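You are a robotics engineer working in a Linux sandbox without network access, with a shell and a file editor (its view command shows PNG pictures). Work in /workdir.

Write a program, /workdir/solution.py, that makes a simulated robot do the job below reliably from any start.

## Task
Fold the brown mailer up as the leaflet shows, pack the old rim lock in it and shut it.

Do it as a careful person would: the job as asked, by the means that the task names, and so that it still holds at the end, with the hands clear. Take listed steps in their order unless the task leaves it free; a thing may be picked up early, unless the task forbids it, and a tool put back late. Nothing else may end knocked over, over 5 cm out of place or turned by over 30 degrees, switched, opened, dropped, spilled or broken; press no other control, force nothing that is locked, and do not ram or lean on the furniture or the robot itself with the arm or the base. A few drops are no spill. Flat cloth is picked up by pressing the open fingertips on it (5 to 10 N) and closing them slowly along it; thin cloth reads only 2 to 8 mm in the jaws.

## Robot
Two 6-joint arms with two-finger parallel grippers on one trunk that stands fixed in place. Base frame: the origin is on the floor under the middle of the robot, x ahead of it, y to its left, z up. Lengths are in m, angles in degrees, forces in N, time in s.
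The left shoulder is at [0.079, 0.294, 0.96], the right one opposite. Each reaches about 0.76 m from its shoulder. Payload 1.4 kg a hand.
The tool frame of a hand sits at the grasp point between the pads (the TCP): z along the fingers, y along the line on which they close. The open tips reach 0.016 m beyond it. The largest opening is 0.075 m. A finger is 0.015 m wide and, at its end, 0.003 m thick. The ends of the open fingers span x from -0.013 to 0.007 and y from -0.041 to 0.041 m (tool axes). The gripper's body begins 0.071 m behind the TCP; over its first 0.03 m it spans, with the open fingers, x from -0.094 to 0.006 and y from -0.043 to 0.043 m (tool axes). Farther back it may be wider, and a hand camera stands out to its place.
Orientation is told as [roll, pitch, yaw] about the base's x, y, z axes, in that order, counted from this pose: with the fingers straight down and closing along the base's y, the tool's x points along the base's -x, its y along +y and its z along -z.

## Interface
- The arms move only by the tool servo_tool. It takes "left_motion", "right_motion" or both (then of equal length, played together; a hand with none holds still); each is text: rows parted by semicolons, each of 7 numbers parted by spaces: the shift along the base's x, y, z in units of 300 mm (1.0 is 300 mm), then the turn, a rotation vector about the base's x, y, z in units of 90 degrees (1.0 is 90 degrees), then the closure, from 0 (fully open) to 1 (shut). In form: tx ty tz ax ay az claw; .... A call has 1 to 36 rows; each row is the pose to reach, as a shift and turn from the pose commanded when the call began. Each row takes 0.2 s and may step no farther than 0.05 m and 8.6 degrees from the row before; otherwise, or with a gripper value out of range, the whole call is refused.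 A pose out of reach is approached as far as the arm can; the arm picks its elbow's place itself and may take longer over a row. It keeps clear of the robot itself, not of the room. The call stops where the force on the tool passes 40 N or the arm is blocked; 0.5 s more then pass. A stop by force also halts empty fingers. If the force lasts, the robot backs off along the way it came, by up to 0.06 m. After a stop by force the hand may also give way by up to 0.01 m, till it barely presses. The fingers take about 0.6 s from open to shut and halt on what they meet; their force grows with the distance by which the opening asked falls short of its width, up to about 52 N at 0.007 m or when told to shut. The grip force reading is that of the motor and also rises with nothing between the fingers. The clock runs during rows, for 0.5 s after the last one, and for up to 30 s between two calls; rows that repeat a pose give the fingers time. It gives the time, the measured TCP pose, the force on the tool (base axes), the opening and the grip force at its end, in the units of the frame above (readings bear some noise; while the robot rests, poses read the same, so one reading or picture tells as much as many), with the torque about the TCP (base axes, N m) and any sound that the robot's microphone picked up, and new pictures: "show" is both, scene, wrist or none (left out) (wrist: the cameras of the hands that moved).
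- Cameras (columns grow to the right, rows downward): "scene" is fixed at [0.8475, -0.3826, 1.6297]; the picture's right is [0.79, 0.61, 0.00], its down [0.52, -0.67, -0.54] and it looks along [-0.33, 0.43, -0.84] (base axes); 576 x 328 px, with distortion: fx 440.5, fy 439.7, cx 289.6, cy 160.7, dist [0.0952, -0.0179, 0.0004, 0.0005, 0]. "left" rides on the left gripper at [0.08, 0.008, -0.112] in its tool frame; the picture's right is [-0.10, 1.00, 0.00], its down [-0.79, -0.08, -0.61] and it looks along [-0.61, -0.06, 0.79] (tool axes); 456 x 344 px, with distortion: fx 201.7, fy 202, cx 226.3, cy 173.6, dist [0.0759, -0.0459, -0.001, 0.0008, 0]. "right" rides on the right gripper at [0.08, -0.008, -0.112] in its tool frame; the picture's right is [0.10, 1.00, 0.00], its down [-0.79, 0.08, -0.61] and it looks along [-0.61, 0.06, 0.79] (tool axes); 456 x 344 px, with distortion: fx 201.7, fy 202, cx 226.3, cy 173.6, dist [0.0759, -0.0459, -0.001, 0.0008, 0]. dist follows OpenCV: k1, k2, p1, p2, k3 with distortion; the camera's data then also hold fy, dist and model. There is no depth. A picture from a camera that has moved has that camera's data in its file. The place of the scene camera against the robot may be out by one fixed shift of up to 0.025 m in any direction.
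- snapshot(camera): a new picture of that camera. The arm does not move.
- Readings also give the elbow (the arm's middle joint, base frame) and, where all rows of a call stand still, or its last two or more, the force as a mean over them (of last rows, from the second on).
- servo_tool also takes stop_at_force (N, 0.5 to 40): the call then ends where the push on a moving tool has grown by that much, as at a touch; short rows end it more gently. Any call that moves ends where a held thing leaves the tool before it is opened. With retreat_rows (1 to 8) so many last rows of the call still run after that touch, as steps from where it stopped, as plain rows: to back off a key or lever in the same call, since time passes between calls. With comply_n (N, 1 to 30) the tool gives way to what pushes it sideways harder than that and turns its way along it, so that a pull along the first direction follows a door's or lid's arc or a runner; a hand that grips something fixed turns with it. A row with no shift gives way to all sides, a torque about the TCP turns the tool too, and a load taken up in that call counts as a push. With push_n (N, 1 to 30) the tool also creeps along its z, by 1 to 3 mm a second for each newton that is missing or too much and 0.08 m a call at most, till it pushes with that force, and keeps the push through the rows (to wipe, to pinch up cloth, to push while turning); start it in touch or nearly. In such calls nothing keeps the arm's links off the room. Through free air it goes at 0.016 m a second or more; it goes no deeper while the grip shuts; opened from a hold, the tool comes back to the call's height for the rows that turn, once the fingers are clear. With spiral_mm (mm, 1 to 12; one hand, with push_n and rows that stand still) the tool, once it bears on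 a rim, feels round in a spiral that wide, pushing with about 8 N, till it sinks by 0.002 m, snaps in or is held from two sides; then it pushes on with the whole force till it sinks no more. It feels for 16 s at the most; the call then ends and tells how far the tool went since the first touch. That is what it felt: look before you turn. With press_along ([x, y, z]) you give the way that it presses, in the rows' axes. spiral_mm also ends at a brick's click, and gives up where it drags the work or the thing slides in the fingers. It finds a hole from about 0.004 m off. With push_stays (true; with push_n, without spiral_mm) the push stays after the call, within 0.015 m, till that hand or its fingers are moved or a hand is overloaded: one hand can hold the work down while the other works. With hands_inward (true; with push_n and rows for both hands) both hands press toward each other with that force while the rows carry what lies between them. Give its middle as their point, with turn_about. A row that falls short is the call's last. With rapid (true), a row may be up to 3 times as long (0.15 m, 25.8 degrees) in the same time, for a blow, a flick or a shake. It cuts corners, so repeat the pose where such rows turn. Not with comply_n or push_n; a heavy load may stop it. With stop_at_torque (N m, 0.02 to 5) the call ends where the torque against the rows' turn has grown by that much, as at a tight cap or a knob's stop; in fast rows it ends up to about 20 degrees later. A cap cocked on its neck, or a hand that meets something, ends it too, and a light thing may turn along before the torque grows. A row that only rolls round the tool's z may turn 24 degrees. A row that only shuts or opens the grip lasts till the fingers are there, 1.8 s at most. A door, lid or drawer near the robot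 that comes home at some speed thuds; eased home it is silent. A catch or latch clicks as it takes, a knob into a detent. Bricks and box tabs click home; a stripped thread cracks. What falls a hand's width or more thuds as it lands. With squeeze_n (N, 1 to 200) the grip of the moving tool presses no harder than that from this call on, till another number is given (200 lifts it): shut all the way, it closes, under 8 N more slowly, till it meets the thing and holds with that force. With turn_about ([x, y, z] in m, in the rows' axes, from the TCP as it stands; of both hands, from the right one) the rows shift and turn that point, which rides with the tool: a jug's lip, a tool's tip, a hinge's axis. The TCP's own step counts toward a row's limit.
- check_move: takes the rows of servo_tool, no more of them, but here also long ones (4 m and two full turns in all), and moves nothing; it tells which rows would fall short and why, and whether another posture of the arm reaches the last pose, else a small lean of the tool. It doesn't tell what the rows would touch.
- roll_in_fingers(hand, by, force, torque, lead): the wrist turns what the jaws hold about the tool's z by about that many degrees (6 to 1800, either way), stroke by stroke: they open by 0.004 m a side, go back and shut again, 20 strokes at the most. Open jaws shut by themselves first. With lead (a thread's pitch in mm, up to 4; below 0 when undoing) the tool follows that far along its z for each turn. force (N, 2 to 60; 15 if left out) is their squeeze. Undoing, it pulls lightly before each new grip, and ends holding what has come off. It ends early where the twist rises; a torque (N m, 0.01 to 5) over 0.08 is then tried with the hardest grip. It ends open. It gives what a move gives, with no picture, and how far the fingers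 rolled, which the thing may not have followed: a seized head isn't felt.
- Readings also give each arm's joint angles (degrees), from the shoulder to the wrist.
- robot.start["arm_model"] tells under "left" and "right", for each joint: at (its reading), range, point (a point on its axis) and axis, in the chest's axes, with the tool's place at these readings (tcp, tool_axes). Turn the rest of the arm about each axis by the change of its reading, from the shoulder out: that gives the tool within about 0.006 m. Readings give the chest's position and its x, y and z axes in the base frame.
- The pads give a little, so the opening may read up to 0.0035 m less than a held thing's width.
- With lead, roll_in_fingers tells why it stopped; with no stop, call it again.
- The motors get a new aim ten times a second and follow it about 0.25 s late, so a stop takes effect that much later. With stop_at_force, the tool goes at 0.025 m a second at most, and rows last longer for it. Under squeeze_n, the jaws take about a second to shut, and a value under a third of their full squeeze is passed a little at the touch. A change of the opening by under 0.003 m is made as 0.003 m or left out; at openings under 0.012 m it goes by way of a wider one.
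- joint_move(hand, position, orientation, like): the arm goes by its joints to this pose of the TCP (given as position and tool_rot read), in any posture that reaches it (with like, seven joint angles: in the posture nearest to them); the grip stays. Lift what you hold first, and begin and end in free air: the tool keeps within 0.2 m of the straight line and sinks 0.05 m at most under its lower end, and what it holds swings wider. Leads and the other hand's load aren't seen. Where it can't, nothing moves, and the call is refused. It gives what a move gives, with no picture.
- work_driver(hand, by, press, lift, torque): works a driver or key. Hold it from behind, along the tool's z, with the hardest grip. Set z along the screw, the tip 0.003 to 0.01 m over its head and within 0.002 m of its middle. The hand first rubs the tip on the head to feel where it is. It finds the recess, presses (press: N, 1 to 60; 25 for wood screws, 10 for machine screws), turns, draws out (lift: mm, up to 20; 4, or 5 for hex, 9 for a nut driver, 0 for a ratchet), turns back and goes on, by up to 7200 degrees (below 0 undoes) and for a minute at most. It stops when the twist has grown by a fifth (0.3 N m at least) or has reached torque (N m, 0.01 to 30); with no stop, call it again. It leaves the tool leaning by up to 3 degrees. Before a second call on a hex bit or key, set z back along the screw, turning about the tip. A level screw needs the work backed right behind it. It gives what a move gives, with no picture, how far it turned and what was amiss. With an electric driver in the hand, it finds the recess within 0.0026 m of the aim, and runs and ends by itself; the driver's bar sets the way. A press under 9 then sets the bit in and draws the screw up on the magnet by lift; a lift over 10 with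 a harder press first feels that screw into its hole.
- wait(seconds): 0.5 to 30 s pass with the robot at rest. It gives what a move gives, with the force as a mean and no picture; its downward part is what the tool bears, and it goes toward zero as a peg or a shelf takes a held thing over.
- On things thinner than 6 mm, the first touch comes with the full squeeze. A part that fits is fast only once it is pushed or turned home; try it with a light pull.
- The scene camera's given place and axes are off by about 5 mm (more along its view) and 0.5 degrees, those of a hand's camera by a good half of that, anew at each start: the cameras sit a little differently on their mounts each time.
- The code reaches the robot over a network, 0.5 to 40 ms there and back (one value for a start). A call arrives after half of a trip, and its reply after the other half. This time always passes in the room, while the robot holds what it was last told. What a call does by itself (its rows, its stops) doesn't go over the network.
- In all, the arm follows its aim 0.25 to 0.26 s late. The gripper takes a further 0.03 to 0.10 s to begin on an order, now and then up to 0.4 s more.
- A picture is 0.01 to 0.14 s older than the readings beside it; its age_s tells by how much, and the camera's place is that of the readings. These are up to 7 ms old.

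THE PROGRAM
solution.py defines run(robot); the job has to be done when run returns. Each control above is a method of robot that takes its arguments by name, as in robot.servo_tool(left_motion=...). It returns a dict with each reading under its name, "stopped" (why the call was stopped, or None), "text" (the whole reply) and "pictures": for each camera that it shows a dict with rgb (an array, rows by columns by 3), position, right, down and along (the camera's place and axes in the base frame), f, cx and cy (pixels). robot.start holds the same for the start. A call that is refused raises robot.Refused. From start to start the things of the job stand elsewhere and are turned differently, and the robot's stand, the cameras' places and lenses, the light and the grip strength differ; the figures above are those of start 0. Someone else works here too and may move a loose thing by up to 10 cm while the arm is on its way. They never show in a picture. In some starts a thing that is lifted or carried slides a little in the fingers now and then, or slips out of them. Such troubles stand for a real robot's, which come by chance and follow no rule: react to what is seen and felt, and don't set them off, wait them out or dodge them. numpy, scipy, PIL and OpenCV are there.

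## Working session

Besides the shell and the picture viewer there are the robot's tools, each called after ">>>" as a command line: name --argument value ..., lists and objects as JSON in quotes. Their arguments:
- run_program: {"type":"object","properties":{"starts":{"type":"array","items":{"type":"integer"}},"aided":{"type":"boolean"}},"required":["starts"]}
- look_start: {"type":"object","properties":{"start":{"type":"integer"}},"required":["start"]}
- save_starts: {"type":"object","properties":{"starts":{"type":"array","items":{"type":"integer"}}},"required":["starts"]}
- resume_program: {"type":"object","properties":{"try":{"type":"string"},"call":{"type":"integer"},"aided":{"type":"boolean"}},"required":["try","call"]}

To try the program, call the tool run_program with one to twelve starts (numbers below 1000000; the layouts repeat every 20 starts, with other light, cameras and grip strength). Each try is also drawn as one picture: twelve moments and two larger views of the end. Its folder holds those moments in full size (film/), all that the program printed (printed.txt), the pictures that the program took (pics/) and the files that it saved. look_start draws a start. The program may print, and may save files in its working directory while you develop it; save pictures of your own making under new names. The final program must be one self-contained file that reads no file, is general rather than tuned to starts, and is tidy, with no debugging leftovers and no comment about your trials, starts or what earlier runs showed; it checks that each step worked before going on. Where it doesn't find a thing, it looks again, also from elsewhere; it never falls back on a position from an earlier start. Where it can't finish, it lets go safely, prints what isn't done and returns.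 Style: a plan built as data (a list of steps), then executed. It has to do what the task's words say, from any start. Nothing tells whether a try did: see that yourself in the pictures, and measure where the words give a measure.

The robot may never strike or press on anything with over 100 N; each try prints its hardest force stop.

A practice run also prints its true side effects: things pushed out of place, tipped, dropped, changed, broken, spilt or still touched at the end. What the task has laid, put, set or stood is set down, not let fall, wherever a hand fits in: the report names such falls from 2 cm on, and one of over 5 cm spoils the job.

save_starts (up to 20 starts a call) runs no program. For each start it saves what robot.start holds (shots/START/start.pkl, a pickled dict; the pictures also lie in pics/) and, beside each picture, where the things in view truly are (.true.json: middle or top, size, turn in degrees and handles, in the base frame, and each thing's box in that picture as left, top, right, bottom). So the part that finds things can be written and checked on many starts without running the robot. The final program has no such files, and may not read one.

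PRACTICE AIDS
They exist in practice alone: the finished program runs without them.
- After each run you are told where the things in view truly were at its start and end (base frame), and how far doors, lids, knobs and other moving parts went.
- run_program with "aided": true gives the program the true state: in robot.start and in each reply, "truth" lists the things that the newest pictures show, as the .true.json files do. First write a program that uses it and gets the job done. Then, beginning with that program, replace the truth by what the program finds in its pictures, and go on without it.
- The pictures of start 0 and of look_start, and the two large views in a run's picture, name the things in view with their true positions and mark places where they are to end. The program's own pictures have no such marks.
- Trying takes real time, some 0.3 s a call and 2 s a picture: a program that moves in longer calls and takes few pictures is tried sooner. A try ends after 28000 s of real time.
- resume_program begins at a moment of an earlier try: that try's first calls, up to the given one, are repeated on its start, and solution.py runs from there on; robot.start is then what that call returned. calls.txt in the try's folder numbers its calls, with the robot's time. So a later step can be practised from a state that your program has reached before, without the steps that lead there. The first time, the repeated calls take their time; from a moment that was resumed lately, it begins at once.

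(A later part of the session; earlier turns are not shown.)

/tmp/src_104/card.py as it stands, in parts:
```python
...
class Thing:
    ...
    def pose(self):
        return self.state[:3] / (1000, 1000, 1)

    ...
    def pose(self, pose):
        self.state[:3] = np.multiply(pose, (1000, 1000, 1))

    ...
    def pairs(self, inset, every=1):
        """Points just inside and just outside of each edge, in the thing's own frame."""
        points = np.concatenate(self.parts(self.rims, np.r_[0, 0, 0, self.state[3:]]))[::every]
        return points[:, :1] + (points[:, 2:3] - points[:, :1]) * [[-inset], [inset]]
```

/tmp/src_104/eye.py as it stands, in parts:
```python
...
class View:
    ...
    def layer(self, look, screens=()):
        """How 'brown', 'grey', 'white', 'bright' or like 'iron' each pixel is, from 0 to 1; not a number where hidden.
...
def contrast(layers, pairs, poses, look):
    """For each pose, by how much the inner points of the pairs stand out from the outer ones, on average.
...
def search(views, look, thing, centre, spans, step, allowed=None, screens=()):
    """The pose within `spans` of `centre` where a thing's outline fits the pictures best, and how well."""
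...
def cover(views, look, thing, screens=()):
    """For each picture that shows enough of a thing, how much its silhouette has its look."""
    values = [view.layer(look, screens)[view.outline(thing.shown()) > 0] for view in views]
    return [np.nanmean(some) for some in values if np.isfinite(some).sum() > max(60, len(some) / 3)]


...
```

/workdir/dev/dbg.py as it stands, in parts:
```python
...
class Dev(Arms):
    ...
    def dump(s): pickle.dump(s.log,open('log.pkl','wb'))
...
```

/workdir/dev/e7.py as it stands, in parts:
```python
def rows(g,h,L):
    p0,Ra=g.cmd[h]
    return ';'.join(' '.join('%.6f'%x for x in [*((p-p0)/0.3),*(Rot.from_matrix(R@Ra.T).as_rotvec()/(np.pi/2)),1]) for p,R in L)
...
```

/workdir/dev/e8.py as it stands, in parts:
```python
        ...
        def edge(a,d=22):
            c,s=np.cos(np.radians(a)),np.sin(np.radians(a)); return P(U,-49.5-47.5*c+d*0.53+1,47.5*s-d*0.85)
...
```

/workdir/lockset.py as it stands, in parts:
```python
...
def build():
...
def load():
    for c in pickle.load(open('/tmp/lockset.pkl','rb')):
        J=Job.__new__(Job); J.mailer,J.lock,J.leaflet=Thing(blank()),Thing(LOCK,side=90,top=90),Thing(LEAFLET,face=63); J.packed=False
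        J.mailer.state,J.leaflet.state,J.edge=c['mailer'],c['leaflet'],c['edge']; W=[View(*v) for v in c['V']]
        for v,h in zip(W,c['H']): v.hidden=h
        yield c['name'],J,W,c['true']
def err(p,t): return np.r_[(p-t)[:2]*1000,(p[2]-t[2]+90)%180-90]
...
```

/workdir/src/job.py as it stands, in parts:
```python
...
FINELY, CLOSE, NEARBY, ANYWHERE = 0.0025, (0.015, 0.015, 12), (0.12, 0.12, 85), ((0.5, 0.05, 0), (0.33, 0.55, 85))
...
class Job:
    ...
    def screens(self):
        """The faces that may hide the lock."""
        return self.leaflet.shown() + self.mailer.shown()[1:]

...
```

```bash
cd /workdir && grep -l "View(" *.py | head; cat src/plan.py
```

```text
kin.py
kin3.py
locks.py
lockset.py
solution.py
trayset.py


# ---------------------------------------------------------------- planning

AMPLE, ENOUGH = 25.0, 8.0
STEPS, LEG = (0.025, 0.025, 15.0), 0.06
NEIGHBOURS = [(1, 0, 0), (-1, 0, 0), (0, 1, 0), (0, -1, 0), (0, 0, 1), (0, 0, -1)]
LENS, SIGHT = np.array([0.08, 0, -0.112]), np.array([-0.34, 0, 0.94])
GAZES = np.array([hand(camera, lean, toward) for camera in range(0, 360, 30) for lean in (0, 15, 30, 45)
                  for toward in range(0, 360 if lean else 1, 30)])


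def footprint(*half, height=0):
    """Points within a level outline, of which one half is given in mm."""
    return (spread(both(*half), 50) + (0, 0, height)) / 1000 + (0, 0, TABLE)


BASE = footprint((88, -49), (88, 49))
WHOLE = footprint((110, -97), (193, -45), (193, 45), (131, 80), (116, 173), (73, 236))
LID = footprint((112, 55), (112, 75), height=90)
WALLED = np.vstack([footprint((131, -65), (193, -45), (193, 45), (131, 80)), LID])
TRAY = np.vstack([footprint((92, -55), (105, 90)), LID])


class Option:
    """One way for a hand to do its part: waypoints in the frame of a thing, and how much less it is liked.

    A hand that holds the mailer `keeps` some creases at these angles."""

    def __init__(self, ways, cost=0.0, **keeps):
        self.ways, self.cost, self.keeps = ways, cost, keeps
        picks = np.unique(np.linspace(0, len(ways) - 1, 9).round().astype(int))
        hardest = [way.but(push=way.push + way.insist * unit(way.push)) for way in ways if way.stay]
        self.keys = [ways[k] for k in picks] + hardest + ways[1:2] * (1 not in picks)
        self.below = [way for way in ways if way.at[2] < 0]

    def mirror(self, x=1, y=1):
        return Option([way.mirror(x, y) for way in self.ways], self.cost)


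class Grasp:
    """The options of each hand that takes part in sliding the mailer, and whether they can turn it.

    The mailer `follows` this share of the hands' way along x, along y and in yaw."""

    def __init__(self, hands, cost, turns=True, follows=(1, 1, 1)):
        self.hands = {arm: tuple(options) for arm, options in hands.items()}
        self.cost, self.turns, self.follows = cost, turns, follows


def smoothed(route):
    """The poses of a route with its corners rounded."""
    route = np.array(route)
    route[:, 2] = np.unwrap(route[:, 2], period=360)
    for _ in range(3):
        route[1:-1] = (route[:-2] + 2 * route[1:-1] + route[2:]) / 4
    return route


def off_line(points, a, b):
    """How far points lie from the line of sight from a to b."""
    along = np.clip(((points - a) * (b - a)).sum(-1, keepdims=True) / ((b - a) ** 2).sum(-1, keepdims=True), 0, 1)
    return np.linalg.norm(points - a - along * (b - a), axis=-1)


def spare(arm, ways, poses, card):
    """Room in mm between an arm at these waypoints, with what it may hold, and the mailer at each of the poses."""
    at = (limbs(arm, *stack(ways)) - (poses * (1, 1, 0))[:, None, None]) @ spin(2, poses[:, 2])[:, None]
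    gaps = cKDTree(card).query(at, distance_upper_bound=0.1)[0] - np.maximum(RADII, 0.055)
    return np.minimum(1000 * gaps.min((1, 2)), AMPLE)


def bettered(best, *columns):
    """Row by row the better of two tables, whose first column is the score."""
    rows = np.column_stack(np.broadcast_arrays(*columns))
    return np.where(rows[:, :1] > best[:, :1], rows, best)


class Planner:
    """Finds where the mailer must lie, and which hand does what, for a step to be within reach."""

    def __init__(self, errors, edge, blocks, dislike):
        self.errors, self.edge, self.blocks, self.dislike = errors, edge, blocks, dislike

    def room(self, arm, ways, poses):
        return room(arm, self.errors[arm], ways, poses, self.blocks)

    def inside(self, points):
        """How far points lie from the table's edge, in mm."""
        return 1000 * (points[..., :2] @ self.edge[:2] - self.edge[2])

    def toll(self, poses, shape):
        """How much it is disliked that the mailer lies near other things, under the robot or over the table's edge."""
        points, over = placed(shape, poses), -self.inside(placed(BASE, poses)).min(-1)
        gaps = [block.distance(points) for block in self.blocks] + [points[..., 0] - 0.1, off_beam(points)]
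        toll = np.maximum(15 - 1000 * np.min(gaps, -1), 0).sum(0) / 2 + np.maximum(over + 5, 0) / 10
        return toll + np.maximum(over - 40, 0) + np.maximum(45 - self.inside(points.mean(1)), 0)

    def grid(self, pose):
        """Poses all over the reachable table, with `pose` among them, and its index."""
        lines = [at + step * np.arange(math.ceil((low - at) / step), math.ceil((high - at) / step))
                 for at, step, low, high in zip(pose, STEPS, np.minimum(pose, (0.22, -0.25, pose[2] - 180)),
                                                np.maximum(pose + 1e-6, (0.6, 0.46, pose[2] + 179)))]
        index = tuple(np.abs(line - at).argmin() for line, at in zip(lines, pose))
        return np.stack(np.meshgrid(*lines, indexing='ij'), -1), index

    def trips(self, pose, shape, grasps, most=180):
        """The poses that the mailer can be slid to, what that costs, and a function that gives a trip's first leg."""
        grid, start = self.grid(pose)
        poses = grid.reshape(-1, 3)
        tolls = self.toll(poses, shape)
        near = np.flatnonzero((tolls < 10 + tolls.reshape(grid.shape[:3])[start]) & (np.abs(poses[:, 2] - pose[2]) <= most))
        best = functools.cache(lambda arm, options: self.holds(arm, options, poses[near]).max(0))
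        margins = np.array([np.min([best(*pair) for pair in grasp.hands.items()], 0) for grasp in grasps])
        toll = np.full((len(grasps), len(poses)), np.inf, np.float32)
        toll[:, near] = np.where(margins > 0, 0.5 + np.maximum(15 - margins, 0) / 5 + tolls[near] / 2, np.inf)
        toll = toll.reshape(-1, *grid.shape[:3])
        change, turning = np.array([(6 + grasp.cost, 0 if grasp.turns else np.inf) for grasp in grasps],
                                   np.float32).T[..., None, None, None]
        change = np.where(np.isfinite(toll), change, np.inf)
        cost, loose = np.full_like(toll, np.inf), np.full(grid.shape[:3], np.inf, np.float32)
        loose[start] = 0
        for _ in range(80):
            wide = np.pad(cost, ((0, 0), (1, 1), (1, 1), (0, 0)), constant_values=np.inf)
            before = np.minimum.reduce([wide[:, 2:, 1:-1], wide[:, :-2, 1:-1], wide[:, 1:-1, 2:], wide[:, 1:-1, :-2],
                                        np.roll(cost, 1, 3) + turning, np.roll(cost, -1, 3) + turning, loose + change])
            if np.array_equal(cost, before + toll):
                break
            cost = before + toll
            loose = np.minimum(loose, cost.min(0))

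        def first_leg(index, goal):
            at = np.unravel_index(index, loose.shape)
            while True:
                k, route = cost[(slice(None), *at)].argmin(), [goal]
                while True:
                    steps = [(at[0] + i, at[1] + j, (at[2] + n) % loose.shape[2]) for i, j, n in NEIGHBOURS
                             if 0 <= at[0] + i < loose.shape[0] and 0 <= at[1] + j < loose.shape[1]
                             and (grasps[k].turns or not n)]
                    step = min(steps, key=lambda entry: cost[k][entry])
                    if loose[at] + change[k][at] <= cost[k][step]:
                        break
                    at = step
                    route.insert(0, grid[at])
                if at == start:
                    return self.along(grasps[k], smoothed([pose, *(route[1:] or route)]))
                goal = grid[at]

        return poses, cost.min(0).ravel(), first_leg

    def along(self, grasp, route):
        """The options of a grasp that take the mailer farthest along a route, the hands' route, and where it gets to."""
        route[:, 2] = route[:, 2] if grasp.turns else route[0, 2]
        route = np.array([np.interp(np.arange(0, len(route) - 0.9, 0.5), range(len(route)), line) for line in route.T]).T
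        led = route[0] + (route - route[0]) / grasp.follows
        tips = [options[0].ways[-1].point for options in grasp.hands.values()]
        slip = 1000 * np.linalg.norm(placed(tips, led) - placed(tips, route), axis=-1).max(-1)
        holds = [[(option, margins) for option, margins in zip(options, self.holds(arm, options, led))]
                 for arm, options in grasp.hands.items()]
        ranked = []
        for options, margins in (zip(*choice) for choice in itertools.product(*holds)):
            least = np.where(slip < 36, np.min(margins, 0), -99)
            if len(options) > 1 and least[0] > -5:
                ends = (stack(option.ways[::3], led) for option in options)
                least = np.minimum(least, arms_apart(*ends).min(-1))
            least = np.minimum.accumulate(np.minimum(least, AMPLE))
            ranked.append((5 * (least > 0).sum() + least.mean() - sum(option.cost for option in options), options, least))
        _, options, least = max(ranked, key=lambda entry: entry[0])
        last = max((least > -3).sum() - 1, 1)
        return dict(zip(grasp.hands, options)), led[last:0:-2][::-1], route[last]

    def margins(self, arm, options, poses):
        near = np.hypot(poses[:, 0] - 0.06, poses[:, 1] - 0.3 * SIDE[arm]) < 0.8
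        margins = np.full((len(options), len(poses)), -99.0)
        if near.any():
            margins[:, near] = [np.minimum(self.room(arm, option.keys + option.below, poses[near]),
                                           self.off_edge(option.below, poses[near])) for option in options]
        return margins

    def off_edge(self, ways, poses):
        """Room in mm between the table's edge and fingers that reach below the table top."""
        if not ways:
            return np.inf
        at = placed(balls(HULL[:2], *stack(ways)).reshape(-1, 3), poses)
        out, up = np.maximum(-self.inside(at), 0), 1000 * np.maximum(at[..., 2] - TABLE, 0)
        return (np.hypot(out, up) - np.tile((15, 20), len(ways))).min(-1)

    def holds(self, arm, options, poses):
        """Like `margins`, but fingers that press down must also be over the table."""
        ends = [option.ways[-1] for option in options]
        over = self.inside(placed([way.point for way in ends], poses)).T
        return np.minimum(self.margins(arm, options, poses), over - [[20 if way.push[2] else -99] for way in ends])

    def rank(self, work, hold, poses):
        """For each pose the best (score, margin, working arm, its option, the other arm's option if it holds)."""
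        best = np.full((len(poses), 5), -999.0)
        clear = np.array([[apart(stack(a.keys), stack(b.ways[-1:])).min() + 5 for b in hold] or [AMPLE] for a in work])
        cost = np.add.outer([a.cost + self.dislike[a] for a in work], [b.cost for b in hold] or [0])
        for side, arm in enumerate(SIDE):
            one = self.margins(arm, work, poses)
            two = self.holds(OTHER[arm], hold, poses) if hold else [AMPLE]
            for i, j in itertools.product(range(len(work)), range(len(two))):
                least = np.minimum(np.minimum(one[i], two[j]), min(clear[i, j], AMPLE))
                some = np.flatnonzero((least - cost[i, j] > best[:, 0]) & (least > -5))
                least = least[some]
                if hold and len(some):
                    ends = stack(work[i].keys[::2], poses[some]), stack(hold[j].ways[-1:], poses[some])
                    least = np.minimum(least, arms_apart(*ends[::SIDE[arm]]).min(-1) + 5)
                best[some] = bettered(best[some], least - cost[i, j], least, side, i, j)
        return best

    def rank_transfer(self, takes, source, puts, poses, card):
        """Like `rank`, for one hand that takes a thing at `source` and puts it down, held alike, in the mailer."""
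        best = np.full((len(poses), 5), -999.0)
        for (side, arm), (j, take) in itertools.product(enumerate(SIDE), enumerate(takes)):
            reach = min(self.room(arm, take.ways, source)[0], AMPLE)
            if reach > -5:
                clear = np.minimum(spare(arm, [way.on(source) for way in take.ways[::2]], poses, card), reach)
                for i in (j, j ^ 1):
                    least = np.minimum(self.room(arm, puts[i].ways, poses), clear)
                    best = bettered(best, least - take.cost, least, side, i, j)
        return best

    def rank_drag(self, options, source, goal, poses, card):
        """Like `rank`, for one hand that drags a thing from `source` to `goal`, clear of the mailer."""
        best, ends = np.full((len(poses), 5), -999.0), np.array([source, source + LEG * unit(goal - source)])
        reach = np.array([self.margins(arm, options, ends).min(-1) for arm in SIDE])
        for side, i in np.argwhere(reach >= min(reach.max() - 3, AMPLE)):
            ways = [options[i].ways[2].on(pose) for pose in np.linspace(source, goal, 3)]
            least = spare(list(SIDE)[side], ways, poses, card) + min(reach[side, i] + 10, 0) * 99
            best = bettered(best, least - options[i].cost, least, side, i, 0)
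        return best

    def aside(self, grasps, source, poses, card):
        """The arm, the grasp and the pose with which a thing is put well away from where it lies and from the mailer."""
        spots, best = poses * (1, 1, 0) + (0, 0, TABLE), (0, None, None, None)
        gaps = [block.distance(spots) for block in self.blocks] + [self.inside(spots) / 1000, poses[:, 0] - 0.2]
        gaps += [cKDTree(card).query(spots)[0], np.linalg.norm((poses - source)[:, :2], axis=1)]
        for arm in SIDE if len(poses) else ():
            reach = np.minimum(self.margins(arm, grasps, poses) - 20, self.margins(arm, grasps, source[None]))
            score = np.where(reach > 0, np.minimum(1000 * np.min(gaps, 0), 200) - 90 + np.minimum(reach, AMPLE), 0)
            k, index = np.unravel_index(score.argmax(), score.shape)
            best = max(best, (score.max(), arm, grasps[k], poses[index]), key=lambda entry: entry[0])
        return best[1:]

    def clearance(self, arm, q, other, card):
        """Room in mm round an arm with joint angles q, given the other hand's pose and points on the mailer."""
        tcp, axes = forward(arm, q)[:2]
        at, radii = np.concatenate([limbs(arm, tcp, axes), balls(JAWS, tcp, axes)], -2), np.append(RADII, JAWS[:, 3])
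        gaps = [block.distance(at) for block in self.blocks]
        gaps += [np.where(self.inside(at) > -60, at[..., 2] - TABLE, 1), card.query(at, distance_upper_bound=0.2)[0] - 0.005]
        return np.minimum.reduce([1000 * (np.min(gaps, 0) - radii).min(-1), 3 * margin(arm, self.errors[arm], tcp, axes) + 6,
                                  arms_apart(*((tcp, axes), other)[::SIDE[arm]]) - 25])

    def route(self, arm, a, b, other, card):
        """Joint angles along a free way from a to b, and the least room on it."""
        card, random, t = cKDTree(card), np.random.default_rng(0), np.linspace(0, 1, 25)[:, None]
        shapes = np.stack([3 * t * (1 - t) ** 2, 3 * t * t * (1 - t)])
        allowance = np.maximum(35 - self.clearance(arm, np.array([a, b]), other, card), 0) * np.hstack([1 - t, t]) ** 6
        bends, best = np.zeros((1, 2, 1, 6)), (-np.inf,)
        for scatter in (30, 30, 20, 12, 6, 0):
            paths = a + (b - a) * t + (bends * shapes).sum(1)
            least = np.minimum(self.clearance(arm, paths, other, card) + allowance.sum(1), 30).min(-1)
            score = least - np.abs(np.diff(paths, axis=1)).sum((1, 2)) / 40
            k = score.argmax()
            best = max(best, (score[k], least[k], paths[k], bends[k]), key=lambda entry: entry[0])
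            if best[1] >= 30 and not best[3].any():
                break
            bends = best[3] + random.normal(0, scatter, (120, 2, 1, 6))
        touch = arms_apart(*(forward(arm, best[2][6:])[:2], other)[::SIDE[arm]]).min()
        return best[2], min(best[1], 3 * touch + 12)

    def perches(self, arm, target, others, card, scene):
        """Joint angles with which the hand's camera sees a point, and how well each keeps out of the way."""
        axes, far = np.repeat(GAZES, 3, 0), np.tile([[0.31], [0.38], [0.45]], (len(GAZES), 1))
        tcp = target - far * (axes @ SIGHT) - axes @ LENS
        some = (margin(arm, self.errors[arm], tcp, axes) > 12) & ((axes @ SIGHT)[:, 2] < -0.55)
        tcp, axes, tall, card = tcp[some], axes[some], card[card[:, 2] > target[2] + 0.04], cKDTree(card)
        q, lens = inverse(arm, tcp, axes)[0], (tcp + axes @ LENS)[:, None]
        least = np.min([self.clearance(arm, q, other, card) for other in zip(*others)], 0)
        sight = off_line(limbs(OTHER[arm], others[0][0], others[1][0]), lens, target).min(-1, initial=0.15)
        shade = off_line(limbs(arm, tcp, axes), scene, target).min(-1, initial=0.17)
        screen = off_line(tall, lens, target).min(-1, initial=0.05) * (target[2] == TABLE)
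        score = 3 * np.minimum(least - 35, 0) + 200 * (sight + shade + 4 * screen) - np.maximum(q[:, 0] - 45, 0) / 2
        return q[least > 5], score[least > 5]
```

```bash
cd /workdir && cat lockset.py; echo ------; cat locks.py; ls /tmp/*.pkl 2>/dev/null | head
```

```text
from lib import *
import glob,json,os
from PIL import Image
from locks import revive2
def build():
  out=[]
  for d in sorted(glob.glob('runs/07[2-9]*')+glob.glob('runs/0[89]*')+glob.glob('runs/1*')):
    if not os.path.exists(d+'/log.pkl') or not os.path.exists(d+'/m0.pkl'): continue
    log=pickle.load(open(d+'/log.pkl','rb')); snaps=[int(l.split()[0]) for l in open(d+'/calls.txt') if 'snapshot' in l]
    fs=sorted(glob.glob(d+'/pics/*png'),key=lambda f:int(os.path.basename(f).split('_')[0]))[3:]
    txt=open(d+'/out.txt').read(); at=[(int(a),np.array([int(x)/1e3,int(y)/1e3,float(w)]),int(z)) for a,x,y,z,w in re.findall(r'(\d+) lock at \((-?\d+) (-?\d+) (\d+)\) (\S+)',txt)]
    ms=[int(m.split('/m')[-1][:-4]) for m in glob.glob(d+'/m*.pkl')]
    for f in sorted(glob.glob(d+'/looks/*L.jpg')):
        n=int(f[-9:-5]); lg=[r for r in log if r['calls'] and r['calls'][-1][1]<=n]
        if Image.open(f).size[0]<1400 or n<30 or not lg or n-2 not in snaps: continue
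        later=[r for r in log if r['calls'] and r['calls'][-1][1]>n]
        J,D=revive2(d,max(m for m in ms if m<=n)); J.mailer.state=lg[-1]['after']; J.eyes.errors=(later or lg[-1:])[0]['errors']; J.edge=lg[-1]['edge']; J.leaflet.state=lg[-1]['leaflet']
        t=[a for a in at if a[0]<=n][-1]
        if t[2]>760: continue
        V=[]
        if not all(n-2+k in snaps and cam in fs[snaps.index(n-2+k)] for k,cam in enumerate(CAMERAS)): continue
        for k,cam in enumerate(CAMERAS):
            g=fs[snaps.index(n-2+k)]; p=json.load(open(g[:-3]+'json')); p['rgb']=np.array(Image.open(g).convert('RGB')); assert cam in g
            V.append((cam,p,J.eyes.mounts.get(cam),J.eyes.errors[k]))
        W=[View(*v) for v in V]; P={}
        for v in W[:2]: tool=v.stand[1]@v.mount[1].T; P[v.camera]=(v.stand[0]-tool@v.mount[0],tool,75)
        H=[]
        for v in W:
            cl=[lattice((-60,155),(-430,430),(803,857),count=6)]
            for a in SIDE: cl+=solids(a,*P[a])[5*(a==v.camera):]
            H.append(cv2.dilate(v.hulls(cl),np.ones((9,9),np.uint8)))
        off=(lg[-1]['after'][:3]/[1e3,1e3,1]-lg[-1]['true'])*[1,1,0]
        out.append(dict(name=d[5:].replace('_start','.')+':%d'%n,V=V,H=H,true=t[1]+off,mailer=J.mailer.state,leaflet=J.leaflet.state,edge=J.edge))
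  pickle.dump(out,open('/tmp/lockset.pkl','wb')); print(len(out))
def load():
    for c in pickle.load(open('/tmp/lockset.pkl','rb')):
        J=Job.__new__(Job); J.mailer,J.lock,J.leaflet=Thing(blank()),Thing(LOCK,side=90,top=90),Thing(LEAFLET,face=63); J.packed=False
        J.mailer.state,J.leaflet.state,J.edge=c['mailer'],c['leaflet'],c['edge']; W=[View(*v) for v in c['V']]
        for v,h in zip(W,c['H']): v.hidden=h
        yield c['name'],J,W,c['true']
def err(p,t): return np.r_[(p-t)[:2]*1000,(p[2]-t[2]+90)%180-90]
def test(spot):
    rng=np.random.default_rng(0); E=[]; bad=[]; no=[]; t0=time.time()
    for name,J,W,t in load():
        J.lock.pose=t+rng.normal(0,1,3)*(.008,.008,5); ok=spot(J,W); e=err(J.lock.pose,t)
        if not ok: no.append(name); continue
        E.append(e)
        if np.hypot(*e[:2])>14 or abs(e[2])>10: bad.append('%s%s'%(name,e.round().astype(int).tolist()))
    E=np.array(E); print(len(E),'pos',np.percentile(np.hypot(E[:,0],E[:,1]),[50,90]),'yaw',np.percentile(abs(E[:,2]),[50,90]),'t%.0f'%(time.time()-t0)); print('BAD',len(bad),' '.join(bad).replace(', ',',')); print('NO',len(no),' '.join(no))
if __name__=='__main__':
    build(); test(lambda J,W:J.spot_lock(W,J.lock.pose,NEARBY))
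------
from lib import *
import glob,json,os,re
from PIL import Image
def pic(d,call):
    snaps=[int(l.split()[0]) for l in open(d+'/calls.txt') if 'snapshot' in l]
    fs=sorted(glob.glob(d+'/pics/*png'),key=lambda f:int(os.path.basename(f).split('_')[0]))[3:]
    f=fs[snaps.index(call)]; p=json.load(open(f[:-3]+'json')); p['rgb']=np.array(Image.open(f).convert('RGB')); return f.split('_')[-1][:-4],p
def cases():
  for f in sorted(glob.glob('runs/0[7-9]*/looks/*L.jpg')+glob.glob('runs/1*/looks/*L.jpg')):
    if Image.open(f).size[0]>500: continue
    d=f.split('/looks')[0]; n=int(f[-9:-5]); ms=[int(m.split('/m')[-1][:-4]) for m in glob.glob(d+'/m*.pkl')]
    J,D=revive(d[5:]+'/../'+d[5:],max(m for m in ms if m<=n)) if 0 else revive2(d,max(m for m in ms if m<=n))
    try: cam,p=pic(d,n); J.eyes.mounts[cam]
    except Exception: continue
    v=View(cam,p,J.eyes.mounts[cam],J.eyes.errors[CAMERAS.index(cam)])
    tool=v.stand[1]@v.mount[1].T; v.hidden=cv2.dilate(v.hulls(solids(cam,v.stand[0]-tool@v.mount[0],tool,75)[5:]),np.ones((9,9),np.uint8))
    t=D['T']['old rim lock']; yield d[5:]+':%d'%n,J,v,np.array([*t['centre'][:2],t['yaw']])
def revive2(d,n):
    D=pickle.load(open(d+'/m%d.pkl'%n,'rb')); J=Job(R(D['start'])); J.eyes.__dict__.update(D['eyes']); J.edge=D['edge']
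    for t,st in zip((J.mailer,J.lock,J.leaflet),D['things']): t.state=st
    return J,D
def rect(v,pose,outs):
    U,V=np.meshgrid(np.arange(-80,80,.7),np.arange(52,-52,-.7)); P=placed(np.stack([U/1e3,V/1e3,0*U+TABLE+.02],-1).reshape(-1,3),pose)[0]
    uv=np.nan_to_num(v.project(P),nan=-9).reshape(*U.shape,2).astype(np.float32)
    im=(255*(cv2.remap(v.picture['rgb'],uv,None,cv2.INTER_CUBIC)/255.)**.6).astype(np.uint8)
    for o,c in zip(outs,((0,255,255),(0,255,0))):
        q=(placed(np.array([(a*.0465,b*.027,0) for a,b in((1,1),(1,-1),(-1,-1),(-1,1))]),o)[0]-[*pose[:2],0])@spin(2,pose[2])*1000
        for x in q: cv2.circle(im,(int((x[0]+80)/.7),int((52-x[1])/.7)),2,c,-1)
    return im
if __name__=='__main__':
    ims=[]
    for name,J,v,t in cases():
        if not J.spot_lock([v],t,(.03,.03,20)): print(name,'no')
        ims.append(rect(v,t,[J.lock.pose,snap(v,J.lock)])); print(name,end=' ')
    save('/tmp/v.png',grid(ims,6))
/tmp/X.pkl
/tmp/body.pkl
/tmp/cal_096_start69.pkl
/tmp/cal_096_start71.pkl
/tmp/cal_096_start73.pkl
/tmp/cal_096_start83.pkl
/tmp/cal_096_start84.pkl
/tmp/cal_096_start85.pkl
/tmp/cal_097_start110.pkl
/tmp/cal_097_start114.pkl
```

```bash
cd /workdir && cat lib.py | head -20; cat > c_.py <<'E'
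from lockset import *
import sys
build()
E
time python c_.py
```

```text
import util,time,pickle,sys
from util import truth,start,save,grid
for f in ('core','rig','card','eye','plan','moves','job'): exec(compile(open('/workdir/src/%s.py'%f).read(),'/workdir/src/%s.py'%f,'exec'))
class R:
    def __init__(s,st): s.start=st
def draw(view,things=(),edge=None,cols=((0,255,0),(0,255,255),(255,0,255))):
    im=view.picture['rgb'].copy(); im[view.hidden>0]=im[view.hidden>0]*[.6,.6,.6]+[0,0,50]
    for t,c in zip(things,cols):
        for f in t.shown():
            p=view.project(f)
            if np.isfinite(p).all(): cv2.polylines(im,[(16*p.clip(-9999,9999)).astype(np.int32)],True,c,1,cv2.LINE_AA,4)
    if edge is not None:
        P=np.array([[*(edge[:2]*edge[2]+t*np.array([-edge[1],edge[0]])),TABLE] for t in np.arange(-.8,.8,.02)])
        for p in view.project(P):
            if np.isfinite(p).all() and abs(p).max()<999: cv2.circle(im,tuple(p.round().astype(int).tolist()),1,(255,0,0),-1)
    return im
def revive(run,n):
    import glob
    d=pickle.load(open(glob.glob('/workdir/runs/%s*/m%d.pkl'%(run,n))[0],'rb')); J=Job(R(d['start']))
    J.arms.__dict__.update(d['arms']); J.arms.aim={h:Way(**a) for h,a in d['aim'].items()}; J.eyes.__dict__.update(d['eyes']); J.edge=d['edge']; J.packed=d['packed']; J.crowded=d.get('crowded'); J.surveyed=TrueTraceback (most recent call last):
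  File "/workdir/c_.py", line 3, in <module>
    build()
    ~~~~~^^
  File "/workdir/lockset.py", line 25, in build
    W=[View(*v) for v in V]; P={}
       ~~~~^^^^
  File "/workdir/src/eye.py", line 49, in __init__
    self.stand = self.corrected(errors)
                 ~~~~~~~~~~~~~~^^^^^^^^
  File "/workdir/src/eye.py", line 60, in corrected
    errors, place, axes = errors + self.play, np.array(self.picture['position']), axes_of(self.picture)
                          ~~~~~~~^~~~~~~~~~~
ValueError: operands could not be broadcast together with shapes (12,) (18,) 

real	0m0.896s
user	0m0.806s
sys	0m0.083s
```

```bash
cd /workdir && sed -i "s#    log=pickle.load(open(d+'/log.pkl','rb')); snaps#    if pickle.load(open(d+'/m0.pkl','rb'))['eyes']['errors'].shape[1]!=18: continue\n    log=pickle.load(open(d+'/log.pkl','rb')); snaps#" lockset.py && time python c_.py
cat > c_.py <<'E'
from lockset import *
rng=np.random.default_rng(0); rows=[]
for name,J,W,t in load():
    sc=J.screens(); edge=J.edge
    ins=lambda p:1000*(p[...,:2]@edge[:2]-edge[2])
    on=lambda p:(np.abs(ins(p)-300)<290)&(p[:,0]>0.2)
    row=[name]
    for centre,spans,al in ((t+rng.normal(0,1,3)*(.008,.008,5),NEARBY,on),(*ANYWHERE,lambda p:on(p)&(np.hypot(*(p-t)[:,:2].T)>.13))):
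        rough,score=search(W,'iron',J.lock,centre,spans,0.012,al,sc)
        J.lock.pose,sharp=search(W,'bright',J.lock,(*rough[:2],centre[2]),(.045,.045,85),FINELY,screens=sc)
        each=[contrast([(v,v.layer('iron',sc))],J.lock.pairs(4,1),J.lock.pose[None],'iron')[0] for v in W]
        row.append((np.hypot(*err(J.lock.pose,t)[:2]),score,sharp,max(cover(W,'iron',J.lock,sc),default=0),max(each),ins(J.lock.pose),cover(W,'iron',J.lock,sc)))
    rows.append(row)
pickle.dump(rows,open('/tmp/lockrows.pkl','wb'))
E
time timeout 560 python c_.py
```

```text
265
Still running in the background as job /tmp/bash_jobs.1000/1cad49b7bfc5 (pid 23026).
real	0m32.251s
user	0m24.616s
sys	0m2.534s
```

```bash
cd /workdir && cat src/moves.py
```

```text
# ---------------------------------------------------------------- the hands' moves, in the mailer's frame

FLIPS = (1, -1)
SET, AJAR = 6.0, -16
SWEEPS = [(180, 45, 1, 15), (160, 45, 1, 0), (200, 45, 1, 30), (180, 45, -1, 30), (135, 45, 1, -15)]
SWEPT = (0, 35, 65, 95, 115)


def lifted(way, by=70):
    return way.slack().by(0, 0, by)


def lift_edge(u, hinge, radius, angles, axes, moment=190, depth=10, insist=0):
    """The flat of the fingers carries the free edge of a panel up, as it turns about a crease along u."""
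    return [Way((u, hinge - radius * c + depth, radius * s - 5 - 1.3 * depth), axes, np.array([0, s, c]) * moment / radius,
                insist=insist) for c, s in zip(*cs(angles))]


def push_round(u, hinge, radius, angles, axes, moment=190, height=1.5, insist=0):
    """The fingertips push a panel round a crease along u."""
    return [Way((u, hinge - radius * c - 4 * s, height + radius * s - 4 * c), axes, np.array([0, s, c]) * moment / radius,
                insist=insist) for c, s in zip(*cs(angles))]


def eased(ways):
    """Back along these waypoints, just clear of the card as it springs after the fingers."""
    return [way.slack().by(*unit(way.push) * -8) for way in ways[::-1]]


def pin(way, force, cost, **keeps):
    return Option([lifted(way, 90), lifted(way, 12), way, way.but(push=(0, 0, -force))], cost, **keeps)


def press(places, v, force, toward, leans, sways=(10, 30, -15)):
    """Ways to pin the card to the table with the fingertips, their flat lying along the creases."""
    return [pin(Way((u, v, 3), blade(toward, lean, flip, sway)), force, abs(sway - 10) / 20 + k, base=0)
            for u in places for k, lean in enumerate(leans) for flip in FLIPS for sway in sways]


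def fingertip(u, v, z=3):
    """Ways to press on a level panel with the shut fingers."""
    return [pin(Way((u, v, z), hand(camera, sway, camera + 180)), 8, abs(sway - 15) / 10)
            for camera in range(0, 360, 45) for sway in (10, 25, 38, -15)]


def slides():
    """One hand only shifts the flat blank; it takes two, far apart, to turn it. It lags behind the fingers."""
    left, right, lid, middle = fingertip(-120, 0), fingertip(120, 0), fingertip(0, 160), fingertip(0, 0)
    pairs = (left, right), (lid, right), (left, lid), (lid, middle), (middle, lid)
    return ([Grasp({arm: options}, 2, False, (0.78, 0.78, 1)) for arm in SIDE for options in (middle, lid)]
            + [Grasp(dict(zip(SIDE, pair)), 2 + k, True, (0.75, 0.75, 0.62)) for k, pair in enumerate(pairs)])


def pinch(places, force=0, lowest=15, v=FRONT - 5):
    """Ways to take the front wall between the fingers and to hold it upright, pressing down with a force."""
    options = []
    for u, flip, (sway, z) in itertools.product(places, FLIPS, ((10, 15), (30, 15), (-10, 15), (-20, 28), (42, 28))):
        z = max(z, lowest)
        breadth = (48 - z) * np.tan(np.radians([-max(sway, 0), 45 - sway])) + (-7, 5)
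        if np.abs(u + flip * breadth).max() < 74:
            way = Way((u, v, z), blade(90, 0, flip, sway))
            wide, cost = way.but(gap=OPEN), abs(sway - 15) / 10 + (z - lowest) / 3
            options.append(Option([wide.by(0, 0, 90 - z), wide, way, way.but(push=(0, 0, -force))], cost, front=90))
    return options


def tows(lowest, v):
    return [Grasp({arm: [option]}, option.cost) for arm in SIDE for option in pinch((25, -25, 45, -45), 0, lowest, v)]


def front_grips(side, force=6):
    """Pinches that leave one side of the mailer free."""
    return pinch((-25 * side, -44 * side, -58 * side), force)


def tipped(way, side, angle=13):
    return way.slack().about((-END * side, 0, 0), (0, -angle * side, 0))


def tipping_grips(side):
    options = front_grips(side, 10)
    for option in options:
        option.keys.append(tipped(option.ways[-1], side))
    return options


def from_below(places):
    """The ways in under the front wall, where it overhangs the table's edge."""
    for u, lean, flip, sway in itertools.product(places, (45, 32), FLIPS, (10, 25, -10, -25, 32)):
        axes, cost = blade(90, lean, flip, sway), abs(sway - 10) / 20 + (45 - lean) / 2
        above = Way((u, -111, 50), blade(90, 20, flip, sway))
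        yield u, [above, above.by(0, 0, -68), Way((u, -90, -20), axes)], axes, cost


def break_back_crease(places):
    options = []
    for u, ways, axes, cost in from_below(places):
        up = lift_edge(u, BACK, 146.5, (10, 20, 31), axes) + lift_edge(u, BACK, 146.5, [46], axes, insist=5)
        options.append(Option(ways + up + eased(up[:3]) + [ways[0].by(0, 0, -35), ways[0]], cost))
    return options


def raise_front_wall(places):
    options = []
    for u, ways, axes, cost in from_below(places):
        over = push_round(u, FRONT, 37, (55, 75, 95, 115), axes, insist=7)
        ways += lift_edge(u, FRONT, 47.5, (10, 25), axes) + lift_edge(u, FRONT, 47.5, [42], axes, insist=5)
        ways += over[:-1] + [over[-1].but(stay=3)] + eased(over[:-1])
        options.append(Option(ways + [Way((u, -95, 35), axes), Way((u, -100, 70), axes)], cost))
        options[-1].keys.append(over[0].but(push=1.8 * over[0].push))
    return options


def back_wall(places):
    """The fingers first swing the lid up by its edge, then come in low behind it and push the wall far past square."""
    options = []
    for u, lean, flip, sway in itertools.product(places, (45, 30), FLIPS, (10, 30, -15)):
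        axes = blade(90, lean, flip, sway)
        low, up = Way((u, -260, 13), axes), push_round(u, FRONT, 165, (78, 95, 112), axes)
        over = push_round(u, FRONT, 44, (65, 90, 112, 132, 150, 169), axes, insist=18)
        steep = low.but(axes=blade(90, 15, flip, sway))
        ways = [steep.by(0, -5, 97), steep, low.by(0, 14, -8), low.by(0, 36, -9)]
        ways += [*lift_edge(u, FRONT, 185, (14, 30, 47, 62), axes), *up, *eased(up[:2])]
        ways += [low.by(0, 70, 110), low.by(0, 45, 0), low.by(0, 160, 3), *over[:-1], over[-1].but(stay=2 * SET)]
        ways += [*eased(over[2:5]), Way((u, -70, 60), axes), Way((u, -115, 110), axes), Way((u, -135, 210), axes)]
        options.append(Option(ways, (45 - lean) / 10 + abs(sway - 10) / 20).mirror(y=-1))
        options[-1].keys += options[-1].ways[2:4]
    return options


def sweep(axes, start, angles, force=1.5, insist=0, reach=32):
    """The shut fingers sweep a flap round an upright crease at the front right, far past square, so that it stays in."""
    ways = [Way(start, axes).by(50, 0, 60), Way(start, axes)]
    for angle, c, s in zip(angles, *cs(angles)):
        way = Way((85 + min(32 * c, reach), FRONT + 32 * s, 16), axes, np.array([-s, c, 0]) * force, insist=insist)
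        ways.append(way.slack() if angle < 0 else way)
    return ways[:-1] + [ways[-1].but(insist=4, stay=SET), ways[-2].slack().by(25, -5, 45), ways[-2].slack().by(80, 0, 85)]


def front_ear(side):
    shapes = SWEEPS + [(180, 30, 1, 15), (160, 30, 1, 0), (135, 30, 1, -15), (200, 30, 1, 22)]
    return [Option(sweep(blade(*shape), (112, -90, 16), (-45, *SWEPT, 138)), k / 4).mirror(side)
            for k, shape in enumerate(shapes)]


def back_sweeps(last, reach=32):
    """Sweeps that are held to their arc, so that the fingers do not slide along the flap into its crease."""
    return [sweep(blade(*shape), (100, -108, 16), (-72, -40, *SWEPT, last), 2.3, 3.5, reach)
            for shape in SWEEPS + [(200, 45, -1, 15)]]


def back_ear(side):
    """The sweep bends the back wall outward, where its ears would prop the side walls, so it is pushed upright again."""
    options = []
    for cost, ways in zip((0, 0.25, 0.5, 6, 1, 0.75), back_sweeps(137)):
        behind, round_back = ways[1].but(at=(80, FRONT - 30, 16)), [way.slack() for way in ways[-4:2:-1]]
        against = behind.but(at=(78, FRONT - 5, 16), push=(0, 2.5, 0))
        options.append(Option(ways[:-2] + round_back + [behind, *[against] * 3, behind, ways[0]], cost).mirror(side, -1))
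    return options


def side_wall(side):
    """The fingers raise a side flap, roll its inner wall over, and squeeze the two walls together."""
    options = []
    for lean, sway in itertools.product((45, 30), (30, 20, 40)):
        def axes(now):
            return blade(90, now, 1, sway)
        ways = [Way((-15, -235, 80), axes(lean)), Way((-15, -215, 20), axes(lean)), Way((-15, -163, 15), axes(lean))]
        ways += lift_edge(0, -END, 102, (35, 50, 65), axes(lean), 110, 18)
        ways += push_round(0, -END, 86, (80, 92), axes(30), 110)
        for way, gap in zip(push_round(0, -END, 38, (120, 150, 180), axes(20), 110, 49.7), (0, 30, 52)):
            ways.append(way.but(gap=gap, finger=1))
        last = ways[-1]
        ways += [last.but(at=(0, -54, 36), axes=axes(10), push=(0, -2, -3)),
                 last.but(at=(0, -60, 20), axes=axes(0), push=(0, -2.5, -2))]
        ways.append(Way((0, -85, 24), axes(0)))
        options.append(Option([way.on((0, 0, 90)) for way in ways], (45 - lean) / 10 + abs(sway - 30) / 10).mirror(side))
        options[-1].keys.append(lifted(options[-1].ways[-1], 60))
    return options


def second_roll(ways, side):
    """A side flap that has been bent is raised by its outer wall, and the fingers come round to take it from outside."""
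    def at(like, u, z, inward=0, upward=0, **changes):
        return like.slack().but(at=(u * side, 0, z), push=(-inward * side, 0, upward), **changes)
    wide = ways[6].but(gap=60, finger=-ways[-2].finger)
    under = [at(ways[2], 132, 14), at(ways[2], 122, 20, 3, 4, insist=4), at(ways[2], 110, 32, 4, 2.5, insist=4),
             at(ways[6], 92, 38, 5, insist=4), at(ways[6], 88, 60, 2)]
    around = [ways[8].slack(), at(ways[6], 150, 85), at(wide, 145, 20), at(wide, 115, 28, 2, 1),
              at(wide, 94, 33, 3, insist=3)]
    narrow = [way.but(gap=gap) for way, gap in zip(ways[-4:], (46, 40, 34, 0))]
    return ways[:2] + under + ways[7:10] + around + narrow


def lock_grasp(flip, sway, floor=(0, 0, 0), gap=OPEN):
    """Down onto the lock from above, the fingers closing across its width."""
    way = Way(floor, blade(90, 0, flip, sway), gap=gap).by(0, 0, 4)
    return Option([way.by(0, 0, 75), way.by(0, 0, 30), way], abs(sway - 15) / 10)


def loaded(way):
    return way.but(gap=0, push=(0, 0, LOCK_WEIGHT))


def lid_pinch(places, force=6):
    """Ways to take the lid between the fingers from above, where it leans back, and to hold it upright."""
    options = []
    for u, flip, sway in itertools.product(places, FLIPS, (10, 30, -10)):
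        way = Way((u, BACK, 126), blade(90, 0, flip, sway))
        wide = [swung(way.but(gap=OPEN).by(0, 0, up), AJAR) for up in (92, 3)]
        options.append(Option(wide + [way, way.but(push=(0, 0, -force))], abs(sway - 15) / 10, lid=0))
    return options


def swung(way, degrees):
    """A waypoint moved forward round the lid's crease, without turning the hand."""
    return way.but(at=way.about(HINGE, (degrees, 0, 0)).at)


def wing(side):
    """Like the sweep of a back ear, higher up and nearer to the crease."""
    return [Option([way.by(-8, 0, 90) for way in ways], k / 4).mirror(side, -1)
            for k, ways in enumerate(back_sweeps(132, 26))]


def on_lid(lid, tuck, along, out):
    """The point `along` the tuck flap from its crease (below 0: along the lid) and `out` from its middle plane."""
    (c, s), (fc, fs) = cs(lid), cs(lid + tuck * (along > 0))
    return np.array([0, BACK - 95.5 * s - along * fs + out * fc, 49.5 + 95.5 * c + along * fc + out * fs])


def corner(sway):
    """How far a fingertip's corner reaches beyond its middle."""
    return 7.5 * abs(cs(sway)[1])


def kink_tuck():
    """The fingers take the tuck flap and turn it forward.

    Pressed down and leaning back, the lid keeps the tray from tipping."""
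    options = []
    for flip, sway in itertools.product(FLIPS, (10, 25, -10, 40)):
        def at(lid, tuck, force=0):
            return Way(on_lid(lid, tuck, 18 + corner(sway), 0), blade(90, lid + tuck, flip, sway), (0, 0, -force))
        wide, last = at(0, 0).but(gap=OPEN), at(-16, 66).but(gap=36)
        ways = [wide.by(0, 0, 50), wide, at(0, 0), at(-14, 5, 3), at(-28, 22, 6), at(-37, 52, 7), at(-35, 86, 8),
                at(-33, 114, 8).but(insist=1, stay=3), at(-27, 92, 5), at(-16, 66), last, last.by(*last.axes[:, 2] * -50)]
        options.append(Option(ways, abs(sway - 15) / 10))
    return options


def steadying():
    """Ways to keep the tray from sliding back: the shut fingers stand against its back wall, or press on a side wall."""
    stops = [Way((u, BACK + 3, 1), blade(270, lean, flip, sway))
             for u in (0, 35, -35) for lean in (20, 40) for flip in FLIPS for sway in (10, 35, -15)]
    tops = [Way((END - 2, -15, 51), hand(toward + camera, lean, toward)).mirror(side)
            for side in HALVES.values() for toward in (180, 135, 100) for camera in (0, 90, 180, 270) for lean in (25, 42)]
    return [Option([way.by(0, 14, 90), way.by(0, 14, 5), way.by(0, 0, 4), way.but(push=(0, 0, -12))], abs(way.at[0]) / 10)
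            for way in stops] + [pin(way, 9, 4) for way in tops]


def shut_lid(start=0, fold=118, places=(0,)):
    """One finger brings the lid forward from its `start` angle while the other folds the tuck flap.

    Astride both, they lead the flap in behind the front wall."""
    options = []
    for u, flip, sway in itertools.product(places, FLIPS, (10, 25, -10, 40)):
        def astride(lid, tuck, lean, inward=0.0, onward=0.0):
            lid, lean = np.add((lid, lean), start * (1 - lid / 70))
            point, (c, s), (fc, fs) = on_lid(lid, tuck, 33, 1.5), cs(lean), cs(tuck)
            push = inward * unit(HINGE - point) + onward * (1 - start / 50) * unit(on_lid(lid + 1, tuck, 33, 1.5) - point)
            gap = (1.5 + 33 * fs - 1.5 * fc) / cs(lid - lean)[0]
            return Way(point - corner(sway) * np.array([0, s, -c]), blade(90, lean, flip, sway), push, gap, -flip,
                       insist=4 * (tuck > 110 - start))

        def behind(lid, lean, gap, force, depth=28):
            c, s = cs(lid)
            return Way(on_lid(lid, 0, -depth, 1.5), blade(90, lean, flip, sway), (0, -force * c, -force * s), gap, flip)
        over, last = astride(6, 61, -30, 0, 1.3).but(gap=39), behind(90, 0, 55, 0)
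        first, second = (over.by(*spin(0, start) @ (0, back, 0)) for back in (68, 30))
        ways = [lifted(first, 50), first.slack().but(insist=1), second, over]
        ways += [astride(*line).but(gap=39)
                 for line in ((7, 78, -27, 2, 1.5), (8, 92, -24, 3, 1.6), (10, 106, -20, 3.6, 1.7))]
        ways += [astride(lid, fold, lid - 30, inward, onward) for lid, inward, onward
                 in ((14, 3.4, 1.9), (26, 2.4, 2.6), (38, 1.5, 3.4), (50, 0.9, 3.9), (60, 0.5, 3.9), (70, 0.3, 3.1))]
        ways += [behind(72, 5, 48, 3), behind(82, 0, 55, 4), behind(90, 0, 55, 6), last.by(0, 0, 25), last.by(0, 0, 80)]
        options.append(Option([way.by(u, 0, 0) for way in ways], abs(sway - 15) / 10 + abs(u) / 10))
        options[-1].keys += options[-1].ways[-6:-2]
    return options
```

```bash
cd /workdir && cat > c_.py <<'E'
from lockset import *
import sys
part=int(sys.argv[1])
rng=np.random.default_rng(0); rows=[]
for k,(name,J,W,t) in enumerate(load()):
    if k%2!=part: continue
    sc=J.screens(); edge=J.edge
    ins=lambda p:1000*(p[...,:2]@edge[:2]-edge[2])
    on=lambda p:(np.abs(ins(p)-300)<290)&(p[:,0]>0.2)
    row=[name]
    for centre,spans,al in ((t+rng.normal(0,1,3)*(.008,.008,5),NEARBY,on),(*ANYWHERE,lambda p:on(p)&(np.hypot(*(p-t)[:,:2].T)>.13))):
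        rough,score=search(W,'iron',J.lock,centre,spans,0.012,al,sc)
        J.lock.pose,sharp=search(W,'bright',J.lock,(*rough[:2],centre[2]),(.045,.045,85),FINELY,screens=sc)
        each=[contrast([(v,v.layer('iron',sc))],J.lock.pairs(4,1),J.lock.pose[None],'iron')[0] for v in W]
        row.append((np.hypot(*err(J.lock.pose,t)[:2]),score,sharp,max(cover(W,'iron',J.lock,sc),default=0),max(each),ins(J.lock.pose),cover(W,'iron',J.lock,sc)))
    rows.append(row)
    pickle.dump(rows,open('/tmp/lockrows%d.pkl'%part,'wb'))
E
export OMP_NUM_THREADS=1 OPENBLAS_NUM_THREADS=1; (timeout 570 python c_.py 0 & timeout 570 python c_.py 1; wait)
```

```text
(no output)
```

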